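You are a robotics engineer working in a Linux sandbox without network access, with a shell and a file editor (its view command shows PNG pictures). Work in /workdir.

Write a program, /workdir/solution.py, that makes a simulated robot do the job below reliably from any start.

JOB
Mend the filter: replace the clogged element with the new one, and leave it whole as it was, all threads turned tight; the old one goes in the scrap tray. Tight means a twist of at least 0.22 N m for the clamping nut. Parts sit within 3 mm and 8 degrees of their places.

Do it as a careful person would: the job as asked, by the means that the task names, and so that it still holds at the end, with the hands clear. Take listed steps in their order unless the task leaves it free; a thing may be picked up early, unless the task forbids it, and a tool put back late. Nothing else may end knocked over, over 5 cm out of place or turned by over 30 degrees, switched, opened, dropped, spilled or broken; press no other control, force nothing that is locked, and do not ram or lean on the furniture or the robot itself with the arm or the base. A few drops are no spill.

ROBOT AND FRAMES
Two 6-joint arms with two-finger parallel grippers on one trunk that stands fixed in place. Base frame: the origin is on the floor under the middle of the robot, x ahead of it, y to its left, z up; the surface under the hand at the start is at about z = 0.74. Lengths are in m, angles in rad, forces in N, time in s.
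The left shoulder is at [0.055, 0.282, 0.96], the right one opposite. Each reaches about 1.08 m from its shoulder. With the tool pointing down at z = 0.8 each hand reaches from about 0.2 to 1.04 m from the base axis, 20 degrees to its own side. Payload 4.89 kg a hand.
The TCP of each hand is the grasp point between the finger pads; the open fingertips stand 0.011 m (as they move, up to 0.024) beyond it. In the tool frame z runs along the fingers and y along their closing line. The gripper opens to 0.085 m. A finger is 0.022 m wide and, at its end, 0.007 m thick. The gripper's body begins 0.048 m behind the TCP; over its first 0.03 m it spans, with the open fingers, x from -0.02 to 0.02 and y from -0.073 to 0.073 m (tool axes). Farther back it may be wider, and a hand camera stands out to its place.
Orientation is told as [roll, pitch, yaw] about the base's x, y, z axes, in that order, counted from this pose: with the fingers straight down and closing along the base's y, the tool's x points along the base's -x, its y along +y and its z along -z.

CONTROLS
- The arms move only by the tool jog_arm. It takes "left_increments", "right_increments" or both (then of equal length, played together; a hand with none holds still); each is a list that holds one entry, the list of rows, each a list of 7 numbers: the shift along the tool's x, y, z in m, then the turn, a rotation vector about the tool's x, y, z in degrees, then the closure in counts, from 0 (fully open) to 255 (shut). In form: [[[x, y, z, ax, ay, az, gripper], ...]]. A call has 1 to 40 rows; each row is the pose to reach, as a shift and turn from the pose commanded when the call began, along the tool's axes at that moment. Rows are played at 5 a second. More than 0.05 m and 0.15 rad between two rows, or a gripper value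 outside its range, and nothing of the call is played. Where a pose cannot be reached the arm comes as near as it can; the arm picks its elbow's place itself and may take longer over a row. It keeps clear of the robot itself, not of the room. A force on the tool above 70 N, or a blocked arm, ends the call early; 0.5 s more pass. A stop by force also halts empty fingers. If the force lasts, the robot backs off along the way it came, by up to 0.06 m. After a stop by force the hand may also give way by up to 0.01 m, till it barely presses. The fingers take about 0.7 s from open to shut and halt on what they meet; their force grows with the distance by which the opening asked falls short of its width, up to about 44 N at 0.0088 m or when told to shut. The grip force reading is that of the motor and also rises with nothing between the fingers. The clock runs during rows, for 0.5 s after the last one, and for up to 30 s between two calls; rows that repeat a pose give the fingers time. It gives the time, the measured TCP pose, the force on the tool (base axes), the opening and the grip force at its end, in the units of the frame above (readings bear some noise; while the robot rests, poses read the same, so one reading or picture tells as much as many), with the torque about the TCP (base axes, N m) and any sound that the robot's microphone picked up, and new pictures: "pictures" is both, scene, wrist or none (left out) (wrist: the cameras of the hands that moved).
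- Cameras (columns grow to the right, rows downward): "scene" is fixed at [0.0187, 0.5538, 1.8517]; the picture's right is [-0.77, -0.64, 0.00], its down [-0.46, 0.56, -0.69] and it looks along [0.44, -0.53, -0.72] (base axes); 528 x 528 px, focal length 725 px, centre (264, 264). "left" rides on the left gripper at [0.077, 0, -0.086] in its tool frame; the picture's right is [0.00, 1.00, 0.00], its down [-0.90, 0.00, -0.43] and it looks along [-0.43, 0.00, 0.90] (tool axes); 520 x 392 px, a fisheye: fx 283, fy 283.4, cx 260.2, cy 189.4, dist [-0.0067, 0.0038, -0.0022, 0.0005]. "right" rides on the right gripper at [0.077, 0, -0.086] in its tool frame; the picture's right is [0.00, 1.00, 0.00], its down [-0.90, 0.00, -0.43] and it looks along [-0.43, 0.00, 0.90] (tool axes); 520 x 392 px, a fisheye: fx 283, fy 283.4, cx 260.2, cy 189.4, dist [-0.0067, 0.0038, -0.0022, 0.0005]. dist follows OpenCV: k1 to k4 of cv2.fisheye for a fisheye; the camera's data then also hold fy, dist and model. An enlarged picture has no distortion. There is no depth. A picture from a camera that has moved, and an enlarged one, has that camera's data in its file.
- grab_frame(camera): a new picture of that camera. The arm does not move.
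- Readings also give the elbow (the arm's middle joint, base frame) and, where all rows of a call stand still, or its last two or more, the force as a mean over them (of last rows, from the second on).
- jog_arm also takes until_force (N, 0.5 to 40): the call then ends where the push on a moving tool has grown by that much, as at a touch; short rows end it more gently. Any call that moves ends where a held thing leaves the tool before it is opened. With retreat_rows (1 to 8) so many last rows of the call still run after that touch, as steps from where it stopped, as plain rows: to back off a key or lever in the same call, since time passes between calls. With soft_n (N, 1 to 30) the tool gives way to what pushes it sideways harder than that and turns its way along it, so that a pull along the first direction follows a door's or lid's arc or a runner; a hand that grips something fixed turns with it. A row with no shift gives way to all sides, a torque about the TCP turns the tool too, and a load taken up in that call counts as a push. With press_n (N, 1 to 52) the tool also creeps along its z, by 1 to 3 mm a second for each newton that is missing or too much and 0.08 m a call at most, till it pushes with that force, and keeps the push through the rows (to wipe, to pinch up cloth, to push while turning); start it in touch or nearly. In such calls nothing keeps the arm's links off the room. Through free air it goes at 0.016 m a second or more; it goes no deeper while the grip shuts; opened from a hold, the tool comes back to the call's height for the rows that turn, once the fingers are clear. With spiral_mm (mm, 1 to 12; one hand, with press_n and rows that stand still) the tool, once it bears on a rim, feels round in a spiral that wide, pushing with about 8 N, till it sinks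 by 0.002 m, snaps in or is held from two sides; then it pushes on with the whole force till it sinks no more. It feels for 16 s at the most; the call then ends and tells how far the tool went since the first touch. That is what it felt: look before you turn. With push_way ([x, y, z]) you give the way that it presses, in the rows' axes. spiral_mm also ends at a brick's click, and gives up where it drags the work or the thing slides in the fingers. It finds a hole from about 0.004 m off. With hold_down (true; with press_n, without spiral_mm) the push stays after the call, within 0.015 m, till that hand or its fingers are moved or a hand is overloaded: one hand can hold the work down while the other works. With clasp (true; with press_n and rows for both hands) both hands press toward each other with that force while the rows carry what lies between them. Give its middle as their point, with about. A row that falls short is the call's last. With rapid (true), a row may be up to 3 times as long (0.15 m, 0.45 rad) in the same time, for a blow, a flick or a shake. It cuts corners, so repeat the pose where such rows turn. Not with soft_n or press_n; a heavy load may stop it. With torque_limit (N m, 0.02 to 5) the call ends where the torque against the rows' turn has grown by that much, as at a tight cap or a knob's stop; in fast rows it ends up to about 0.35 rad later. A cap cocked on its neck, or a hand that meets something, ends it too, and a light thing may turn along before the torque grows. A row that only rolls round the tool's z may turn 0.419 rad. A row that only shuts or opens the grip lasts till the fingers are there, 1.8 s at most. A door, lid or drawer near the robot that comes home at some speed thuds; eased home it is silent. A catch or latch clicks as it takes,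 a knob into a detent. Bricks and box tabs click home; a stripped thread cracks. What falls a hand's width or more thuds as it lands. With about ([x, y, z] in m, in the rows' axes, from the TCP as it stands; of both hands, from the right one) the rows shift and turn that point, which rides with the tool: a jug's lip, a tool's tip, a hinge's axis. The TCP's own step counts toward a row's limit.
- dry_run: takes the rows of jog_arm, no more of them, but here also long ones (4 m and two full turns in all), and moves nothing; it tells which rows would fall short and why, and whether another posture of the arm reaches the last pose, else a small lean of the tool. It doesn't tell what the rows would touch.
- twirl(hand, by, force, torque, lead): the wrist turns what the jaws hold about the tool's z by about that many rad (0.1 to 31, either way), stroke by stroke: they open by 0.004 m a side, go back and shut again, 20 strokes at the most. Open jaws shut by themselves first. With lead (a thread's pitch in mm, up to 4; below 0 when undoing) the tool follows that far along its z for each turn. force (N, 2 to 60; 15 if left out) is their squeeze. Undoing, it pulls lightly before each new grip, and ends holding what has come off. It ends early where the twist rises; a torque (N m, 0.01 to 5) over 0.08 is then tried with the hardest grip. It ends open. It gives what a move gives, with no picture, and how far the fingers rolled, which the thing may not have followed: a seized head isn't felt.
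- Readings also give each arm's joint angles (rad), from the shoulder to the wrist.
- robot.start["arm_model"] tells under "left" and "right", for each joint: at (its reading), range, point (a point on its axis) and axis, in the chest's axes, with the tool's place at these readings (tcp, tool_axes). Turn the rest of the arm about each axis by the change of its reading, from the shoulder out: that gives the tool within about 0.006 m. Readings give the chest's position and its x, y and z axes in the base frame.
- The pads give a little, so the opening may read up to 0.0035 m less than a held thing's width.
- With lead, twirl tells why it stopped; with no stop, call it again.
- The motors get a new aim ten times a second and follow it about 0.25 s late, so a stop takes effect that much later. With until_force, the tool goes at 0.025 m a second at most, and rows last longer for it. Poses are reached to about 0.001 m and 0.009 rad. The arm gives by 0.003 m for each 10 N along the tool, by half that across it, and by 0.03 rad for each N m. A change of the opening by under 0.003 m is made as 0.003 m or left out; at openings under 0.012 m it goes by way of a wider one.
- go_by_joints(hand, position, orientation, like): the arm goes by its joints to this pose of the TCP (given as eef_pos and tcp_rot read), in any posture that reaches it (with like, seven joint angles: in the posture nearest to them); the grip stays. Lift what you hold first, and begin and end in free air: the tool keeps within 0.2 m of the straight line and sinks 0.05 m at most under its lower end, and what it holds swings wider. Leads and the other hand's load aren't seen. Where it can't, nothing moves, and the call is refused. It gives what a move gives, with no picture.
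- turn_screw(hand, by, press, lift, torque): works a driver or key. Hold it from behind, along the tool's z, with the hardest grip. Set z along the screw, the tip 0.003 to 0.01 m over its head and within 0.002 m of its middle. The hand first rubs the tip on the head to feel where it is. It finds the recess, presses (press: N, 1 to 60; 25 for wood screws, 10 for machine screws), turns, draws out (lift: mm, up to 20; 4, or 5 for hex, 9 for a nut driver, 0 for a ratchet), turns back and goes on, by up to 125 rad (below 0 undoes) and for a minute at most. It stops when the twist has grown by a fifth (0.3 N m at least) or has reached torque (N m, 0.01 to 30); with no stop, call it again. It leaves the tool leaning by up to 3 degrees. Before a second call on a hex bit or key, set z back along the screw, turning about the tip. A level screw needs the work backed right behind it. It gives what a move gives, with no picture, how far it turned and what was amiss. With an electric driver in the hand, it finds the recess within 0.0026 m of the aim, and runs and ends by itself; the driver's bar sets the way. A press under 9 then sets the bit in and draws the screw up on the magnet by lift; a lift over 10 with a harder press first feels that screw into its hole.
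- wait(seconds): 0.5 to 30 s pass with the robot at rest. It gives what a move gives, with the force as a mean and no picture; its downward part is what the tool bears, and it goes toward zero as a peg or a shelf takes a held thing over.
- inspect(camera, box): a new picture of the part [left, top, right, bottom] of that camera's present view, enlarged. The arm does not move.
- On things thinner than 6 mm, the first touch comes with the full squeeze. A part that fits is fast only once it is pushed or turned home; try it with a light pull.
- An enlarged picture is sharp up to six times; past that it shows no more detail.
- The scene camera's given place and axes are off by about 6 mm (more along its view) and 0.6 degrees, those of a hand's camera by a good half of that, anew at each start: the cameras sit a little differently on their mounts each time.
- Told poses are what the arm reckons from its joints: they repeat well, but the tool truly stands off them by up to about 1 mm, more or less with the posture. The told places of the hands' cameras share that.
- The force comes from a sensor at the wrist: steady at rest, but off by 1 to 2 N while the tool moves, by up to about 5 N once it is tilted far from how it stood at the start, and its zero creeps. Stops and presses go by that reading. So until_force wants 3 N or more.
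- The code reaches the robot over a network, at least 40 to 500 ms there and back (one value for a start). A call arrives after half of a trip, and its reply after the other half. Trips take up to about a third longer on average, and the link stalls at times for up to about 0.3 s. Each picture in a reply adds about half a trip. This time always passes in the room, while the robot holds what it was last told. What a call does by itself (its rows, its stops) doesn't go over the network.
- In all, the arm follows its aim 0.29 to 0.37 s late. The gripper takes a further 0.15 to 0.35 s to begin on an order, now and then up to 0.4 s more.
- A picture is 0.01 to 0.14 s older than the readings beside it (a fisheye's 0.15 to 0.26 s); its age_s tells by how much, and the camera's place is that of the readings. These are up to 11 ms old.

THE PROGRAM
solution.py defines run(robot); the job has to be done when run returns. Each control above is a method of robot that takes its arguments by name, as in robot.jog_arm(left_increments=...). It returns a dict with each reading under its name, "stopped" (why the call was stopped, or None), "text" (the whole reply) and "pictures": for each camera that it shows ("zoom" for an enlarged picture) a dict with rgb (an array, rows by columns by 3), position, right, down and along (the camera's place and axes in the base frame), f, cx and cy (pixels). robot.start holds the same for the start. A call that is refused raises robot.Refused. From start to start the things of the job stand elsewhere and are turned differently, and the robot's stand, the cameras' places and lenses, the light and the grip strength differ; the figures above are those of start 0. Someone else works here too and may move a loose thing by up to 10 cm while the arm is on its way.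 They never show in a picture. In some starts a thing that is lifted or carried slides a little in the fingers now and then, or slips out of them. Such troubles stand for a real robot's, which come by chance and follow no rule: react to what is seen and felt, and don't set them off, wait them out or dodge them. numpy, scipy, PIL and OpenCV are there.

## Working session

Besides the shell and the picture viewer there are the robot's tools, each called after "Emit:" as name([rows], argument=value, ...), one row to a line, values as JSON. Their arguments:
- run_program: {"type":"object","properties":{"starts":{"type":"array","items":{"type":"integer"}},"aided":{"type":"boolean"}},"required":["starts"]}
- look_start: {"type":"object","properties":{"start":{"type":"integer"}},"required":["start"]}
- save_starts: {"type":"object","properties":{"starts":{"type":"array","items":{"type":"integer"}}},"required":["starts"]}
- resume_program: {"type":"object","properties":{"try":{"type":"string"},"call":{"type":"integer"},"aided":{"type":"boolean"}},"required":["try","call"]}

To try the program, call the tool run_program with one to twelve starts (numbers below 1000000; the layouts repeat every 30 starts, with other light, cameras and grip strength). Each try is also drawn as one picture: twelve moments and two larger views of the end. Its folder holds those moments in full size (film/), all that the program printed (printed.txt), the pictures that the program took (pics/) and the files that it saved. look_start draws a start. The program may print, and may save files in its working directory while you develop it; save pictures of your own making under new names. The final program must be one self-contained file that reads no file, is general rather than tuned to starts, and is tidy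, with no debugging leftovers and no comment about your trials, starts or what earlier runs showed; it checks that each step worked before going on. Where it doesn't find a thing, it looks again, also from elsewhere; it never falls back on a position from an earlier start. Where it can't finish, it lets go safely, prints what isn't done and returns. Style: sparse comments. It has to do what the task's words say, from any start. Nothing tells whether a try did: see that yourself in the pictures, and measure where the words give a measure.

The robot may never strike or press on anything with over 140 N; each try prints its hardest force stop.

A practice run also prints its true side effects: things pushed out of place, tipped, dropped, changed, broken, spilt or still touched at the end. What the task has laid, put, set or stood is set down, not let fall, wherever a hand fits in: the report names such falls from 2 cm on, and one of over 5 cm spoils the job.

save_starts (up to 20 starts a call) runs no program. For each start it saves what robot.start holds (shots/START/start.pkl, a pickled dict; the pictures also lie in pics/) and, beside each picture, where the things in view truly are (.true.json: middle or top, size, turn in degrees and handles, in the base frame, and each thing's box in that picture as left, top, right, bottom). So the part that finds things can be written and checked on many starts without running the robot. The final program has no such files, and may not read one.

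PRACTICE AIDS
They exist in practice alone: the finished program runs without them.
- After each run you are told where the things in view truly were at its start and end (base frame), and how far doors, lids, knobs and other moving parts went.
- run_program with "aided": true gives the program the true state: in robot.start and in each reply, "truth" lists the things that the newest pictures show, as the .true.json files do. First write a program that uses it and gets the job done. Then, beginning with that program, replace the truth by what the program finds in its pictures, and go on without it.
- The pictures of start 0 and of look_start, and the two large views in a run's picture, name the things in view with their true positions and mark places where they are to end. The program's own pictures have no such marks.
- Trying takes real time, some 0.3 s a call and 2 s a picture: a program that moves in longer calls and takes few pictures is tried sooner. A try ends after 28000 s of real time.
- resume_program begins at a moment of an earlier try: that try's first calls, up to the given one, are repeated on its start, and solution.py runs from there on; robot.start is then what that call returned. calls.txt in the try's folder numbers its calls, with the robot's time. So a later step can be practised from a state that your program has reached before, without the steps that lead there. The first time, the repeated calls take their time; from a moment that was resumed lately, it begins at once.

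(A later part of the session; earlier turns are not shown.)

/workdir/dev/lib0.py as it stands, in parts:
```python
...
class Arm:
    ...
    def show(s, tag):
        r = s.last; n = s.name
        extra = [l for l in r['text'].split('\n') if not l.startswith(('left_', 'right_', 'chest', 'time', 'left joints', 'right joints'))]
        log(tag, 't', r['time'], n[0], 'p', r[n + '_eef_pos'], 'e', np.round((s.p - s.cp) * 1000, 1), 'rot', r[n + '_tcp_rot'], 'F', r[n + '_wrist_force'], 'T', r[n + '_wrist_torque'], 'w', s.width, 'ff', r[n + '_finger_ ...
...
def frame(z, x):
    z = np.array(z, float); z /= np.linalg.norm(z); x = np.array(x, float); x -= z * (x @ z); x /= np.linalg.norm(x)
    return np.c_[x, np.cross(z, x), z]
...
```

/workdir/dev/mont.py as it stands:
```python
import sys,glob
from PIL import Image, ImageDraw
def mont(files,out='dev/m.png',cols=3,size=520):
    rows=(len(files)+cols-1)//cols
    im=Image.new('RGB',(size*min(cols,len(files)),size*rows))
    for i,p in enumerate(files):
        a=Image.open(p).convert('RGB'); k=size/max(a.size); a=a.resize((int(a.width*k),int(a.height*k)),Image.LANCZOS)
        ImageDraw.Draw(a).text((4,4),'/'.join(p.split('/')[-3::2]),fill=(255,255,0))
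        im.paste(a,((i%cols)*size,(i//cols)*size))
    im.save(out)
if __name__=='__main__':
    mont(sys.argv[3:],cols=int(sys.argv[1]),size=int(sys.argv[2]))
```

```bash
cd /workdir; cat > dev/show.py <<'E'
import pickle,sys,numpy as np
from PIL import Image, ImageDraw
def sheet(imgs,cols=4,size=400,out='dev/m.png',labels=None):
    rows=(len(imgs)+cols-1)//cols
    hs=max(int(size*a.shape[0]/max(a.shape[:2])) for a in imgs)
    im=Image.new('RGB',(size*min(cols,len(imgs)),hs*rows))
    for i,a in enumerate(imgs):
        a=Image.fromarray(np.asarray(a,np.uint8)).convert('RGB'); k=size/max(a.size)
        if k!=1: a=a.resize((int(a.width*k),int(a.height*k)),Image.LANCZOS)
        if labels: ImageDraw.Draw(a).text((4,4),str(labels[i]),fill=(255,255,0))
        im.paste(a,((i%cols)*size,(i//cols)*hs))
    im.save(out)
def load(d): return pickle.load(open(f'runs/{d}/data.pkl','rb'))
E
python3 - <<'E'
import sys; sys.path.insert(0,'dev')
from show import *
I=[];Lb=[]
for s in (1,15,29):
    D=load(f'017_start{s}')
    for k in (0,1,2,8,9): I.append(D[k]['pic']['rgb']); Lb.append(f"{s} {D[k]['tag']} {D[k]['hand']}")
    print({k:v for k,v in D[1]['pic'].items() if k!='rgb'}, D[1]['p'])
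    print({k:v for k,v in D[0]['pic'].items() if k in('f','fy','cx','cy','dist')})
sheet(I,5,380,labels=Lb)
E
```

```text
{'position': array([0.5176, 0.0392, 1.0311]), 'right': array([-1.e-03,  1.e+00,  1.e-04]), 'down': array([9.029e-01, 8.000e-04, 4.299e-01]), 'along': array([ 4.299e-01,  5.000e-04, -9.029e-01]), 'f': 663.0, 'cx': 260.2, 'cy': 297.5, 'age_s': 0.17} [0.5951 0.0394 0.9451]
{'f': 283.0, 'cx': 260.2, 'cy': 189.4, 'fy': 283.4, 'dist': array([-0.0067,  0.0038, -0.0022,  0.0005])}
{'position': array([0.5186, 0.0394, 1.0307]), 'right': array([-1.7e-03,  1.0e+00, -4.0e-04]), 'down': array([0.9029, 0.0018, 0.4299]), 'along': array([ 4.299e-01,  3.000e-04, -9.029e-01]), 'f': 663.0, 'cx': 260.2, 'cy': 297.5, 'age_s': 0.235} [0.595  0.0402 0.9447]
{'f': 283.0, 'cx': 260.2, 'cy': 189.4, 'fy': 283.4, 'dist': array([-0.0067,  0.0038, -0.0022,  0.0005])}
{'position': array([0.518 , 0.0411, 1.0306]), 'right': array([-3.e-04,  1.e+00, -6.e-04]), 'down': array([9.025e-01, 6.000e-04, 4.307e-01]), 'along': array([ 4.307e-01, -4.000e-04, -9.025e-01]), 'f': 663.0, 'cx': 260.2, 'cy': 297.5, 'age_s': 0.238} [0.5949 0.0405 0.9442]
{'f': 283.0, 'cx': 260.2, 'cy': 189.4, 'fy': 283.4, 'dist': array([-0.0067,  0.0038, -0.0022,  0.0005])}
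```

View /workdir/dev/m.png

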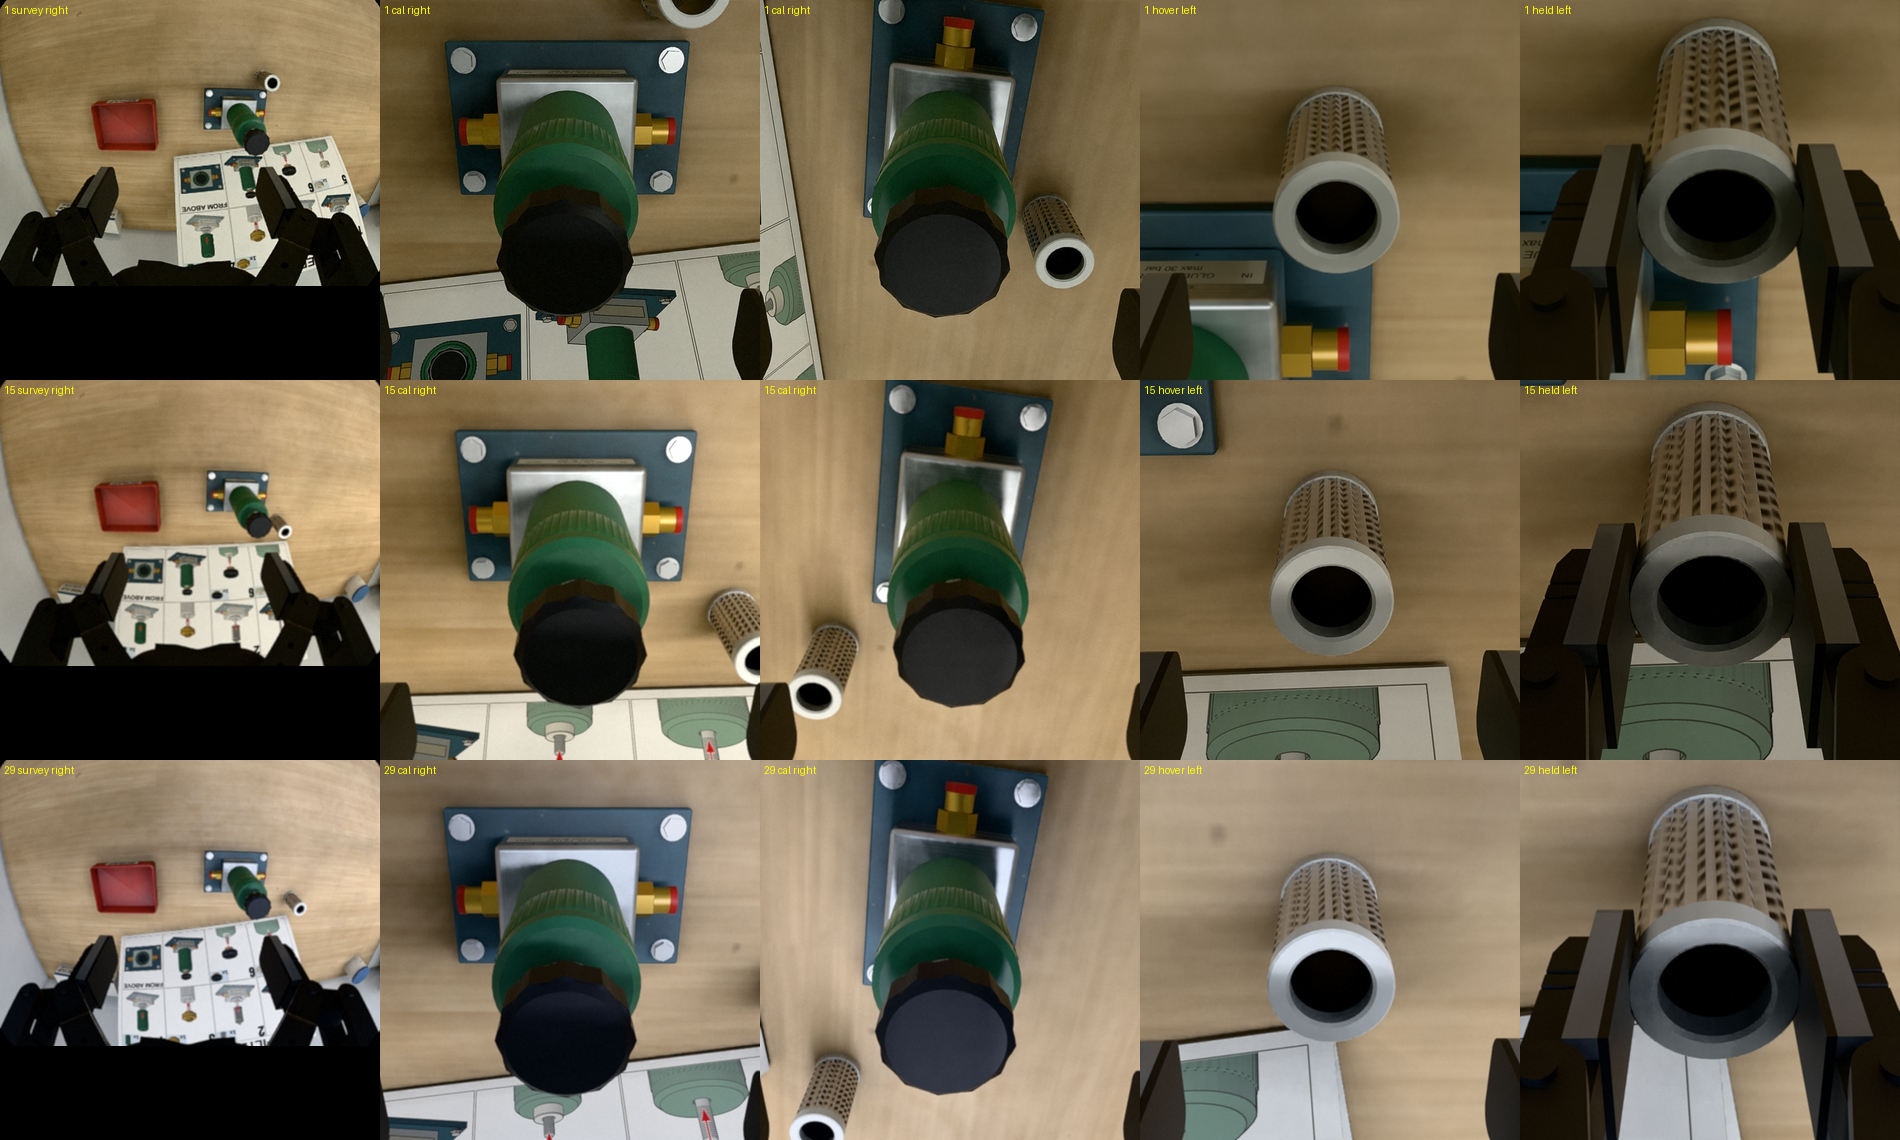

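```bash
cd /workdir; python3 - <<'E'
import sys; sys.path.insert(0,'dev')
from show import *
import cv2
# back-projected plate views on its top plane, averaged over starts
acc=[]
for s in (1,2,3,5,6,9,13,15,20,23,24,29):
    D=load(f'017_start{s}')
    offs={'left':[],'right':[]}
    for d in D:
        p=d['pic']; offs[d['hand']].append(d['R'].T@(p['position']-d['p']))
    print(s,[(k,np.round(np.mean(v,0)*1000,1),np.round(np.std(v,0)*1000,2)) for k,v in offs.items()])
    c=np.array(D[1]['truth']['clamping nut']['centre'][:2])
    for k in (1,5):
        p=D[k]['pic']; A=np.c_[p['right'],p['down'],p['along']]
        g=cv2.cvtColor(p['rgb'],cv2.COLOR_RGB2GRAY)
        m=(g>cv2.medianBlur(g,61).astype(int)+40).astype(np.uint8)
        n,l,st,ce=cv2.connectedComponentsWithStats(m)
        pts=[]
        for i in range(1,n):
            if 300<st[i,4]<1400 and 0.8<st[i,2]/st[i,3]<1.25:
                r=A@[(ce[i,0]+.5-p['cx'])/p['f'],(ce[i,1]+.5-p['cy'])/p['f'],1]
                P=p['position']+r*(0.749-p['position'][2])/r[2]
                pts.append([*(P[:2]-c)*1000,st[i,2]*(0.749-p['position'][2])/r[2]/p['f']*1000])
        if len(pts)==4: acc.append(np.abs(np.array(pts)).mean(0))
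print(np.mean(acc,0),np.std(acc,0),len(acc))
E
python3 dev/mont.py 3 620 runs/007_start24/pics/051_zoom.png runs/008_start24/pics/091_zoom.png runs/008_start24/pics/092_zoom.png
```

```text
1 [('left', array([ 76.6,  -0. , -86.2]), array([0.21, 0.21, 0.15])), ('right', array([ 77.1,  -0.2, -86. ]), array([0.44, 0.4 , 0.04]))]
2 [('left', array([ 77. ,  -0.1, -86. ]), array([0.17, 0.2 , 0.12])), ('right', array([ 76.6,   0.2, -86.1]), array([0.54, 0.6 , 0.18]))]
3 [('left', array([ 76.6,   0.2, -86.2]), array([0.24, 0.18, 0.22])), ('right', array([ 76.9,  -0.4, -86. ]), array([0.7 , 0.57, 0.22]))]
5 [('left', array([ 77. ,   0.2, -86. ]), array([0.19, 0.2 , 0.23])), ('right', array([ 76.4,  -0.2, -86.2]), array([0.33, 0.5 , 0.06]))]
6 [('left', array([ 76.8,   0.1, -86. ]), array([0.17, 0.18, 0.14])), ('right', array([ 77. ,   0.3, -86.1]), array([0.44, 0.37, 0.09]))]
9 [('left', array([ 76.9,   0.1, -86.2]), array([0.25, 0.21, 0.15])), ('right', array([ 76.5,   0.2, -86.2]), array([0.45, 0.57, 0.14]))]
13 [('left', array([ 76.7,  -0. , -86.1]), array([0.15, 0.24, 0.17])), ('right', array([ 76.9,   0.1, -86.1]), array([0.36, 0.47, 0.09]))]
15 [('left', array([ 76.8,   0.2, -86.2]), array([0.3 , 0.2 , 0.11])), ('right', array([ 76.5,  -0.3, -86.3]), array([0.56, 0.54, 0.2 ]))]
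20 [('left', array([ 76.6,   0. , -86. ]), array([0.1 , 0.1 , 0.12])), ('right', array([ 77.1,   0. , -86.1]), array([0.44, 0.65, 0.12]))]
23 [('left', array([ 76.6,   0.1, -86.1]), array([0.18, 0.22, 0.24])), ('right', array([ 76.9,  -0.2, -85.3]), array([0.57, 0.54, 0.17]))]
24 [('left', array([ 76.6,  -0.1, -86.2]), array([0.21, 0.19, 0.16])), ('right', array([ 77.1,   0.2, -86.1]), array([0.53, 0.69, 0.16]))]
29 [('left', array([ 76.9,  -0.2, -86.1]), array([0.21, 0.19, 0.23])), ('right', array([ 76.8,   0.3, -86.3]), array([0.48, 0.48, 0.18]))]
[35.70326686 57.82067511 13.99866352] [0.3725459  0.59884476 0.19004009] 7
```

View /workdir/dev/m.png

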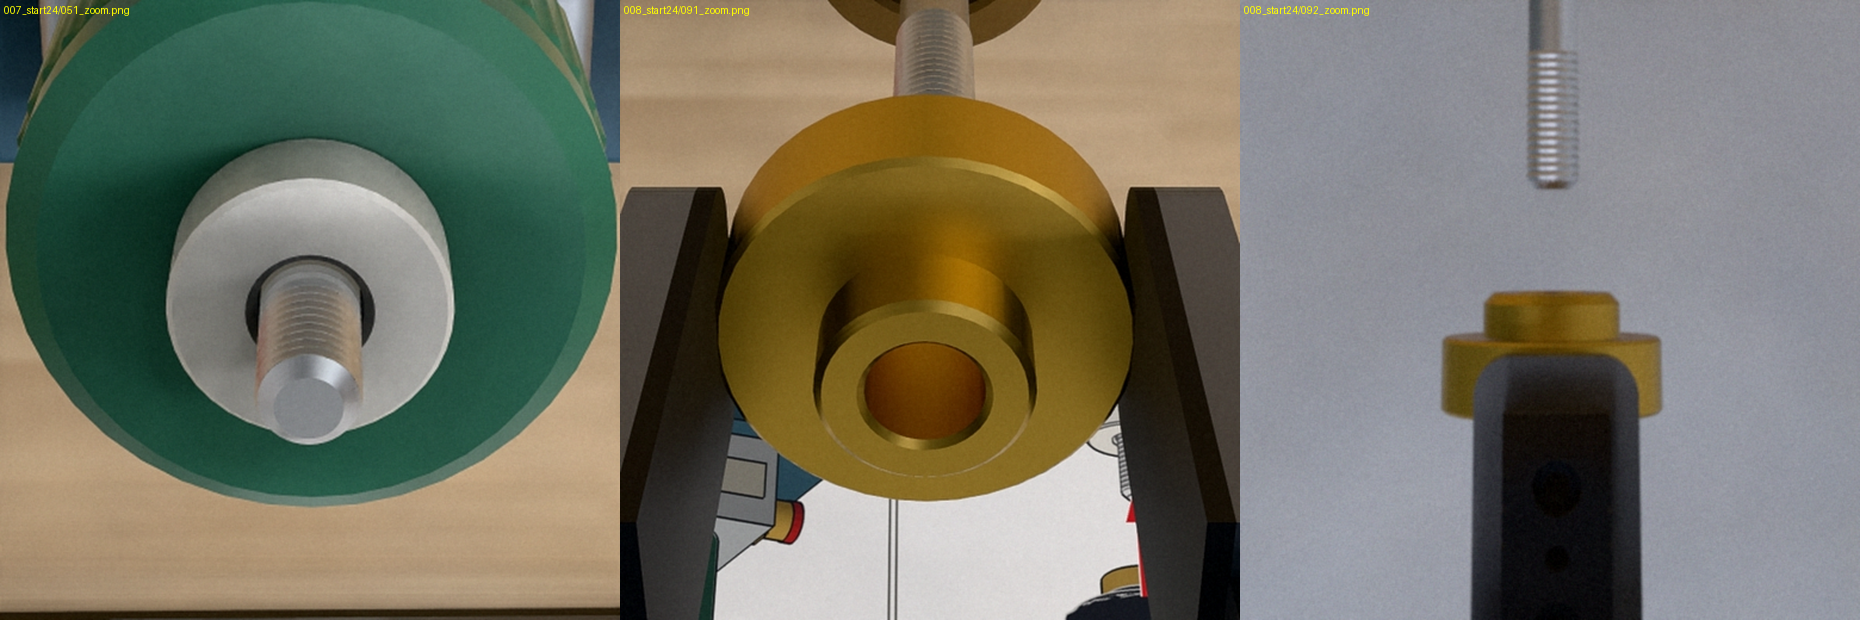

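```bash
cd /workdir; mkdir -p src; cat > src/a_head.py <<'E'
"""Replace the clogged element of the glue filter and put the filter together again."""
import itertools

import cv2
import numpy as np
from scipy import ndimage
from scipy.spatial.transform import Rotation

MM = 0.001
EX, EY, EZ = np.eye(3)
DOWN = np.diag([-1.0, 1.0, -1.0])


def unit(v):
    return v / np.maximum(np.linalg.norm(v, axis=-1, keepdims=True), 1e-12)


def norm(v):
    return float(np.linalg.norm(v))


def turn(vector):
    return Rotation.from_rotvec(vector).as_matrix()


def turn_vector(matrix):
    return Rotation.from_matrix(matrix).as_rotvec()


def turn_onto(a, b):
    cross = np.cross(a, b)
    return turn(unit(cross) * np.arctan2(norm(cross), a @ b))


def level(angle):
    return np.array([np.cos(angle), np.sin(angle), 0.0])


def down(yaw=0.0):
    return turn(EZ * yaw) @ DOWN


def across(axis):
    u = unit(np.cross(axis, EX if abs(axis[0]) < 0.8 else EY))
    return u, np.cross(axis, u)


def at_height(point, z):
    return np.array([point[0], point[1], z])


E
cat > src/b_shapes.py <<'E'
# ---------------------------------------------------------------- shapes

class Shape:
    """A turned part. Profiles are (radius, height) in mm from its foot; rims are the edges that show."""

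    def __init__(self, outer, bore, rims):
        self.outer, self.bore, self.rims = (np.array(p, float) * MM for p in (outer, bore, rims))
        self.radius, self.height = self.outer.max(axis=0)

    def depth(self, points, foot, axis):
        """About how far the points lie inside the material; below zero outside."""
        h = (points - foot) @ axis
        r = np.sqrt(np.maximum(((points - foot) ** 2).sum(-1) - h * h, 0))
        rise = np.arange(len(self.outer)) * 1e-9
        outer = np.interp(h, self.outer[:, 1] + rise, self.outer[:, 0])
        bore = np.interp(h, self.bore[:, 1] + np.arange(len(self.bore)) * 1e-9, self.bore[:, 0])
        return np.minimum.reduce([outer - r, np.where(bore > 0, r - bore, 1.0), h, self.height - h])

    def edges(self, foot, axis, eye):
        """Points and tangents on the rims and on the flanks' outlines, where the eye sees them."""
        aside = (eye - foot) - axis * ((eye - foot) @ axis)
        u = unit(aside) if norm(aside) > MM else across(axis)[0]
        v = np.cross(axis, u)
        points, tangents = [], []
        for r, h in self.rims:
            a = np.linspace(0, 2 * np.pi, int(np.clip(r / 0.2 / MM, 32, 96)), endpoint=False)[:, None]
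            points.append(foot + axis * h + r * (np.cos(a) * u + np.sin(a) * v))
            tangents.append(np.cos(a) * v - np.sin(a) * u)
        for (r, h0), (r1, h1) in zip(self.outer, self.outer[1:]):
            if r == r1 and h1 - h0 > 3 * MM and norm(aside) > 1.2 * r:
                h = np.linspace(h0 + MM / 2, h1 - MM / 2, int(np.clip((h1 - h0) / 1.5 / MM, 4, 30)))[:, None]
                a = np.arccos(r / norm(aside))
                for side in (-1, 1):
                    points.append(foot + axis * h + r * (np.cos(a) * u + side * np.sin(a) * v))
                    tangents.append(np.tile(axis, (len(h), 1)))
        points, tangents = np.vstack(points), np.vstack(tangents)
        seen = ~hidden(points, eye, lambda p: self.depth(p, foot, axis))
        return points[seen], tangents[seen]

    def skin(self, foot, axis, step=0.003):
        """Points and outward normals on the outside of the part."""
        u, v = across(axis)
        line = np.vstack([[max(self.bore[0, 0], 0), 0], self.outer, [max(self.bore[-1, 0], 0), self.height]])
        points, normals = [], []
        for p, q in zip(line, line[1:]):
            n = int(norm(q - p) / step + 0.7)
            for k in range(n):
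                r, h = p + (q - p) * (k + 0.5) / n
                a = np.linspace(0, 2 * np.pi, int(max(6, 2 * np.pi * r / step)), endpoint=False)[:, None]
                out = np.cos(a) * u + np.sin(a) * v
                points.append(foot + axis * h + r * out)
                normals.append(unit(out * (q - p)[1] - axis * (q - p)[0]))
        return np.vstack(points), np.vstack(normals)


SIGHT_STEPS = np.geomspace(0.6 * MM, 0.13, 48)[:, None, None]


def hidden(points, eye, depth):
    return (depth(points + SIGHT_STEPS * unit(eye - points)) > 0.1 * MM).any(axis=0)


E
cat > src/c_view.py <<'E'
# ---------------------------------------------------------------- pictures

class View:
    """A picture with its camera; mount corrects the camera's place and axes, in its own frame."""

    def __init__(self, picture, mount=np.zeros(6)):
        self.picture, self.rgb = picture, np.asarray(picture['rgb'])
        axes = Rotation.from_matrix(np.c_[picture['right'], picture['down'], picture['along']]).as_matrix()
        self.eye = np.asarray(picture['position']) + axes @ mount[:3]
        self.axes = axes @ turn(mount[3:])
        self.focal = np.array([picture['f'], picture.get('fy', picture['f'])])
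        self.centre = np.array([picture['cx'], picture['cy']]) - 0.5
        self.dist = picture.get('dist')
        self.size = np.array(self.rgb.shape[1::-1])
        self.slopes = {}

    def project(self, points):
        q = (points - self.eye) @ self.axes
        if self.dist is None:
            return self.centre + self.focal * q[..., :2] / np.maximum(q[..., 2:], 1e-6)
        r = np.maximum(np.linalg.norm(q[..., :2], axis=-1, keepdims=True), 1e-9)
        angle = np.arctan2(r, q[..., 2:])
        bend = 1 + sum(k * angle ** (2 * i + 2) for i, k in enumerate(self.dist))
        return self.centre + self.focal * q[..., :2] / r * angle * bend

    def covers(self, pixels, margin=2):
        return ((pixels > margin) & (pixels < self.size - 1 - margin)).all(axis=-1)

    def scale(self, point):
        """Pixels per metre at that point."""
        return norm(self.project(point + self.axes[:, 0] * MM) - self.project(point)) / MM

    def slope(self, blur):
        """The colour gradient's structure tensor (xx, xy, yy)."""
        if blur not in self.slopes:
            image = cv2.GaussianBlur(np.sqrt(self.rgb.astype(np.float32) + 8), (0, 0), blur)
            gx, gy = (cv2.Sobel(image, cv2.CV_32F, *d, ksize=3) * (blur / 8) for d in ((1, 0), (0, 1)))
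            self.slopes[blur] = np.dstack([(gx * gx).sum(2), (gx * gy).sum(2), (gy * gy).sum(2)])
        return self.slopes[blur]


def sample(image, pixels):
    flat = pixels.reshape(-1, 2).astype(np.float32)
    count = len(flat)
    flat = np.vstack([flat, np.zeros((-count % 1024, 2), np.float32)]).reshape(-1, 1024, 2)
    values = cv2.remap(image, flat, None, cv2.INTER_LINEAR, borderMode=cv2.BORDER_CONSTANT)
    return values.reshape(flat.shape[0] * 1024, -1)[:count].reshape(pixels.shape[:-1] + image.shape[2:])


class Outline:
    """Edges of a model laid over a picture, and how they move in it when the model moves about a pivot."""

    FAINT = 0.09 ** 2

    def __init__(self, view, points, tangents, pivot):
        keep = view.covers(view.project(points), 4)
        points, tangents = points[keep], tangents[keep]
        self.view, self.pixels = view, view.project(points)
        along = unit(view.project(points + 1e-5 * tangents) - self.pixels)
        self.normals = along[:, ::-1] * [1, -1]
        self.along = along
        moves = [np.broadcast_to(e, points.shape) for e in np.eye(3)]
        moves += [np.cross(e, points - pivot) for e in np.eye(3)]
        self.flow = np.stack([view.project(points + 1e-5 * m) - self.pixels for m in moves], axis=-1) / 1e-5

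    def contrast(self, pixels, blur):
        """Squared contrast across and along each edge; pixels are (..., edge point, 2)."""
        s = sample(self.view.slope(blur), pixels)
        nx, ny = self.normals.T
        cross = s[..., 0] * nx * nx + 2 * s[..., 1] * nx * ny + s[..., 2] * ny * ny
        return cross, s[..., 0] + s[..., 2] - cross

    def search(self, twists, blur):
        """How well the edges match after each of these small motions."""
        cross, along = self.contrast(self.pixels + np.einsum('nij,kj->kni', self.flow, twists), blur)
        return ((cross - 2 * along) / (cross + along + 4 * self.FAINT)).clip(-0.3, 1).mean(axis=1)

    def measure(self, reach):
        """The offset to the nearest fitting edge in the picture, its weight and its derivatives."""
        steps = np.arange(-reach - 0.5, reach + 0.51, 0.5)
        line = self.pixels + steps[:, None, None] * self.normals
        cross, along = self.contrast(line + np.array([-1.5, 0, 1.5])[:, None, None, None] * self.along, 1.1)
        cross, along = cross.mean(axis=0), along.mean(axis=0)
        peak = (cross[1:-1] >= cross[:-2]) & (cross[1:-1] > cross[2:])
        clear = ((cross - 3 * along) / (cross + along + self.FAINT)).clip(0, 1)[1:-1] * peak
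        k = (clear * np.exp(-(steps[1:-1, None] / reach) ** 2)).argmax(axis=0)
        i = np.arange(len(k))
        low, mid, high = (np.sqrt(np.maximum(cross[k + j, i], 0)) for j in range(3))
        offset = steps[k + 1] + (0.25 * (high - low) / np.maximum(2 * mid - low - high, 1e-9)).clip(-0.3, 0.3)
        return offset, clear[k, i], np.einsum('ni,nij->nj', self.normals, self.flow)


def grid(*steps):
    return np.array(list(itertools.product(*steps)))


def robust_step(offset, weight, jacobian, prior, spread):
    """One robust least-squares step; prior is where the unknowns are expected, spread how surely."""
    step = np.zeros(len(spread))
    for _ in range(4):
        w = weight / (1 + ((offset - jacobian @ step) / 0.8) ** 2) / 4
        step = np.linalg.solve((jacobian.T * w) @ jacobian + np.diag(spread ** -2.0),
                               (jacobian.T * w) @ offset + prior / spread ** 2)
    return step


def agreement(offset, weight):
    return float(np.mean(weight * np.exp(-(offset / 1.5) ** 2))) if len(offset) > 30 else 0.0


E
cat > dev/cal0.py <<'E'
import sys; sys.path.insert(0,'dev')
from show import *
for f in ('a_head','b_shapes','c_view'): exec(open(f'src/{f}.py').read())
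def overlay(view, pts, col=(255,255,0), k=2):
    im=cv2.resize(view.rgb,None,fx=k,fy=k,interpolation=cv2.INTER_CUBIC)
    for u in view.project(pts):
        if np.abs(u).max()<5000: cv2.circle(im,tuple(int(x) for x in ((u+.5)*k-.5)*16),16,col,-1,cv2.LINE_AA,4)
    return im
def loadpic(path):
    import json
    p=json.load(open(path.replace('.png','.json'))); p={k:np.array(v) if isinstance(v,list) else v for k,v in p.items()}
    p['rgb']=np.array(Image.open(path).convert('RGB')); return p
E
python3 - <<'E'
exec(open('dev/cal0.py').read())
# side views: scale from the known 52 / 38 / 32 mm widths, rows give heights
def ortho(path, c, z0, z1, half):
    v=View(loadpic(path)); s=np.arange(-half,half,0.00005); z=np.arange(z1,z0,-0.00005)
    P=np.stack(np.broadcast_arrays(c[0]+s[None,:],c[1]+0*s[None,:],z[:,None]),-1)
    im=sample(v.rgb,v.project(P)).copy()
    for k,zz in enumerate(z):
        if k%100==0: cv2.line(im,(0,k),(20,k),(255,255,0)); cv2.putText(im,f'{zz*1000:.0f}',(22,k+4),0,0.5,(255,255,0))
    for k in range(0,len(s),100): cv2.line(im,(k,0),(k,15),(255,255,0))
    return (255*(im/255.)**0.6).astype(np.uint8)
c=[0.595,0.04]
sheet([ortho('runs/005_start24/pics/022_zoom.png',c,0.86,0.92,0.03),ortho('runs/008_start24/pics/092_zoom.png',c,0.885,0.945,0.03),ortho('runs/010_start24/pics/111_zoom.png',c,0.76,0.82,0.03)],3,660)
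E
```

```text
(no output)
```

View /workdir/dev/m.png

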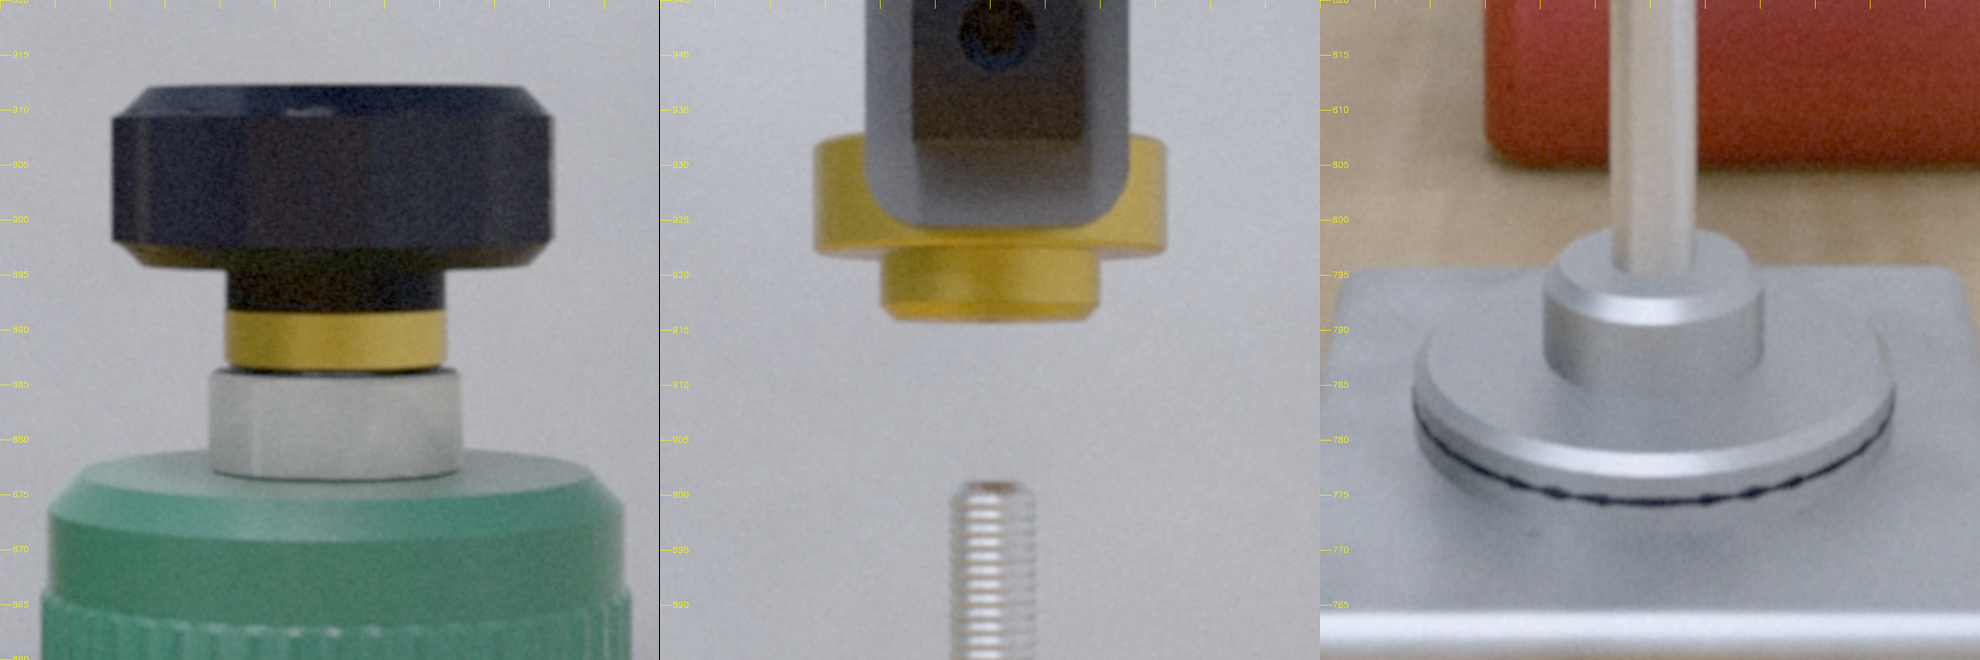

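```bash
cd /workdir; ls; ls src dev; cat src/a_head.py src/b_shapes.py src/c_view.py
```

```text
dev
pics
runs
shots
solution.py
src
start0
dev:
cal0.py
e1.py
e10.py
e11.py
e12.py
e2.py
e3.py
e4.py
e5.py
e6.py
e7.py
e8.py
e9.py
lib0.py
m.png
mont.py
scenes0.png
scenes1.png
scenes2.png
show.py
tab.py

src:
a_head.py
b_shapes.py
c_view.py
"""Replace the clogged element of the glue filter and put the filter together again."""
import itertools

import cv2
import numpy as np
from scipy import ndimage
from scipy.spatial.transform import Rotation

MM = 0.001
EX, EY, EZ = np.eye(3)
DOWN = np.diag([-1.0, 1.0, -1.0])


def unit(v):
    return v / np.maximum(np.linalg.norm(v, axis=-1, keepdims=True), 1e-12)


def norm(v):
    return float(np.linalg.norm(v))


def turn(vector):
    return Rotation.from_rotvec(vector).as_matrix()


def turn_vector(matrix):
    return Rotation.from_matrix(matrix).as_rotvec()


def turn_onto(a, b):
    cross = np.cross(a, b)
    return turn(unit(cross) * np.arctan2(norm(cross), a @ b))


def level(angle):
    return np.array([np.cos(angle), np.sin(angle), 0.0])


def down(yaw=0.0):
    return turn(EZ * yaw) @ DOWN


def across(axis):
    u = unit(np.cross(axis, EX if abs(axis[0]) < 0.8 else EY))
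    return u, np.cross(axis, u)


def at_height(point, z):
    return np.array([point[0], point[1], z])


# ---------------------------------------------------------------- shapes

class Shape:
    """A turned part. Profiles are (radius, height) in mm from its foot; rims are the edges that show."""

    def __init__(self, outer, bore, rims):
        self.outer, self.bore, self.rims = (np.array(p, float) * MM for p in (outer, bore, rims))
        self.radius, self.height = self.outer.max(axis=0)

    def depth(self, points, foot, axis):
        """About how far the points lie inside the material; below zero outside."""
        h = (points - foot) @ axis
        r = np.sqrt(np.maximum(((points - foot) ** 2).sum(-1) - h * h, 0))
        rise = np.arange(len(self.outer)) * 1e-9
        outer = np.interp(h, self.outer[:, 1] + rise, self.outer[:, 0])
        bore = np.interp(h, self.bore[:, 1] + np.arange(len(self.bore)) * 1e-9, self.bore[:, 0])
        return np.minimum.reduce([outer - r, np.where(bore > 0, r - bore, 1.0), h, self.height - h])

    def edges(self, foot, axis, eye):
        """Points and tangents on the rims and on the flanks' outlines, where the eye sees them."""
        aside = (eye - foot) - axis * ((eye - foot) @ axis)
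        u = unit(aside) if norm(aside) > MM else across(axis)[0]
        v = np.cross(axis, u)
        points, tangents = [], []
        for r, h in self.rims:
            a = np.linspace(0, 2 * np.pi, int(np.clip(r / 0.2 / MM, 32, 96)), endpoint=False)[:, None]
            points.append(foot + axis * h + r * (np.cos(a) * u + np.sin(a) * v))
            tangents.append(np.cos(a) * v - np.sin(a) * u)
        for (r, h0), (r1, h1) in zip(self.outer, self.outer[1:]):
            if r == r1 and h1 - h0 > 3 * MM and norm(aside) > 1.2 * r:
                h = np.linspace(h0 + MM / 2, h1 - MM / 2, int(np.clip((h1 - h0) / 1.5 / MM, 4, 30)))[:, None]
                a = np.arccos(r / norm(aside))
                for side in (-1, 1):
                    points.append(foot + axis * h + r * (np.cos(a) * u + side * np.sin(a) * v))
                    tangents.append(np.tile(axis, (len(h), 1)))
        points, tangents = np.vstack(points), np.vstack(tangents)
        seen = ~hidden(points, eye, lambda p: self.depth(p, foot, axis))
        return points[seen], tangents[seen]

    def skin(self, foot, axis, step=0.003):
        """Points and outward normals on the outside of the part."""
        u, v = across(axis)
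        line = np.vstack([[max(self.bore[0, 0], 0), 0], self.outer, [max(self.bore[-1, 0], 0), self.height]])
        points, normals = [], []
        for p, q in zip(line, line[1:]):
            n = int(norm(q - p) / step + 0.7)
            for k in range(n):
                r, h = p + (q - p) * (k + 0.5) / n
                a = np.linspace(0, 2 * np.pi, int(max(6, 2 * np.pi * r / step)), endpoint=False)[:, None]
                out = np.cos(a) * u + np.sin(a) * v
                points.append(foot + axis * h + r * out)
                normals.append(unit(out * (q - p)[1] - axis * (q - p)[0]))
        return np.vstack(points), np.vstack(normals)


SIGHT_STEPS = np.geomspace(0.6 * MM, 0.13, 48)[:, None, None]


def hidden(points, eye, depth):
    return (depth(points + SIGHT_STEPS * unit(eye - points)) > 0.1 * MM).any(axis=0)


# ---------------------------------------------------------------- pictures

class View:
    """A picture with its camera; mount corrects the camera's place and axes, in its own frame."""

    def __init__(self, picture, mount=np.zeros(6)):
        self.picture, self.rgb = picture, np.asarray(picture['rgb'])
        axes = Rotation.from_matrix(np.c_[picture['right'], picture['down'], picture['along']]).as_matrix()
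        self.eye = np.asarray(picture['position']) + axes @ mount[:3]
        self.axes = axes @ turn(mount[3:])
        self.focal = np.array([picture['f'], picture.get('fy', picture['f'])])
        self.centre = np.array([picture['cx'], picture['cy']]) - 0.5
        self.dist = picture.get('dist')
        self.size = np.array(self.rgb.shape[1::-1])
        self.slopes = {}

    def project(self, points):
        q = (points - self.eye) @ self.axes
        if self.dist is None:
            return self.centre + self.focal * q[..., :2] / np.maximum(q[..., 2:], 1e-6)
        r = np.maximum(np.linalg.norm(q[..., :2], axis=-1, keepdims=True), 1e-9)
        angle = np.arctan2(r, q[..., 2:])
        bend = 1 + sum(k * angle ** (2 * i + 2) for i, k in enumerate(self.dist))
        return self.centre + self.focal * q[..., :2] / r * angle * bend

    def covers(self, pixels, margin=2):
        return ((pixels > margin) & (pixels < self.size - 1 - margin)).all(axis=-1)

    def scale(self, point):
        """Pixels per metre at that point."""
        return norm(self.project(point + self.axes[:, 0] * MM) - self.project(point)) / MM

    def slope(self, blur):
        """The colour gradient's structure tensor (xx, xy, yy)."""
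        if blur not in self.slopes:
            image = cv2.GaussianBlur(np.sqrt(self.rgb.astype(np.float32) + 8), (0, 0), blur)
            gx, gy = (cv2.Sobel(image, cv2.CV_32F, *d, ksize=3) * (blur / 8) for d in ((1, 0), (0, 1)))
            self.slopes[blur] = np.dstack([(gx * gx).sum(2), (gx * gy).sum(2), (gy * gy).sum(2)])
        return self.slopes[blur]


def sample(image, pixels):
    flat = pixels.reshape(-1, 2).astype(np.float32)
    count = len(flat)
    flat = np.vstack([flat, np.zeros((-count % 1024, 2), np.float32)]).reshape(-1, 1024, 2)
    values = cv2.remap(image, flat, None, cv2.INTER_LINEAR, borderMode=cv2.BORDER_CONSTANT)
    return values.reshape(flat.shape[0] * 1024, -1)[:count].reshape(pixels.shape[:-1] + image.shape[2:])


class Outline:
    """Edges of a model laid over a picture, and how they move in it when the model moves about a pivot."""

    FAINT = 0.09 ** 2

    def __init__(self, view, points, tangents, pivot):
        keep = view.covers(view.project(points), 4)
        points, tangents = points[keep], tangents[keep]
        self.view, self.pixels = view, view.project(points)
        along = unit(view.project(points + 1e-5 * tangents) - self.pixels)
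        self.normals = along[:, ::-1] * [1, -1]
        self.along = along
        moves = [np.broadcast_to(e, points.shape) for e in np.eye(3)]
        moves += [np.cross(e, points - pivot) for e in np.eye(3)]
        self.flow = np.stack([view.project(points + 1e-5 * m) - self.pixels for m in moves], axis=-1) / 1e-5

    def contrast(self, pixels, blur):
        """Squared contrast across and along each edge; pixels are (..., edge point, 2)."""
        s = sample(self.view.slope(blur), pixels)
        nx, ny = self.normals.T
        cross = s[..., 0] * nx * nx + 2 * s[..., 1] * nx * ny + s[..., 2] * ny * ny
        return cross, s[..., 0] + s[..., 2] - cross

    def search(self, twists, blur):
        """How well the edges match after each of these small motions."""
        cross, along = self.contrast(self.pixels + np.einsum('nij,kj->kni', self.flow, twists), blur)
        return ((cross - 2 * along) / (cross + along + 4 * self.FAINT)).clip(-0.3, 1).mean(axis=1)

    def measure(self, reach):
        """The offset to the nearest fitting edge in the picture, its weight and its derivatives."""
        steps = np.arange(-reach - 0.5, reach + 0.51, 0.5)
        line = self.pixels + steps[:, None, None] * self.normals
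        cross, along = self.contrast(line + np.array([-1.5, 0, 1.5])[:, None, None, None] * self.along, 1.1)
        cross, along = cross.mean(axis=0), along.mean(axis=0)
        peak = (cross[1:-1] >= cross[:-2]) & (cross[1:-1] > cross[2:])
        clear = ((cross - 3 * along) / (cross + along + self.FAINT)).clip(0, 1)[1:-1] * peak
        k = (clear * np.exp(-(steps[1:-1, None] / reach) ** 2)).argmax(axis=0)
        i = np.arange(len(k))
        low, mid, high = (np.sqrt(np.maximum(cross[k + j, i], 0)) for j in range(3))
        offset = steps[k + 1] + (0.25 * (high - low) / np.maximum(2 * mid - low - high, 1e-9)).clip(-0.3, 0.3)
        return offset, clear[k, i], np.einsum('ni,nij->nj', self.normals, self.flow)


def grid(*steps):
    return np.array(list(itertools.product(*steps)))


def robust_step(offset, weight, jacobian, prior, spread):
    """One robust least-squares step; prior is where the unknowns are expected, spread how surely."""
    step = np.zeros(len(spread))
    for _ in range(4):
        w = weight / (1 + ((offset - jacobian @ step) / 0.8) ** 2) / 4
        step = np.linalg.solve((jacobian.T * w) @ jacobian + np.diag(spread ** -2.0),
                               (jacobian.T * w) @ offset + prior / spread ** 2)
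    return step


def agreement(offset, weight):
    return float(np.mean(weight * np.exp(-(offset / 1.5) ** 2))) if len(offset) > 30 else 0.0
```

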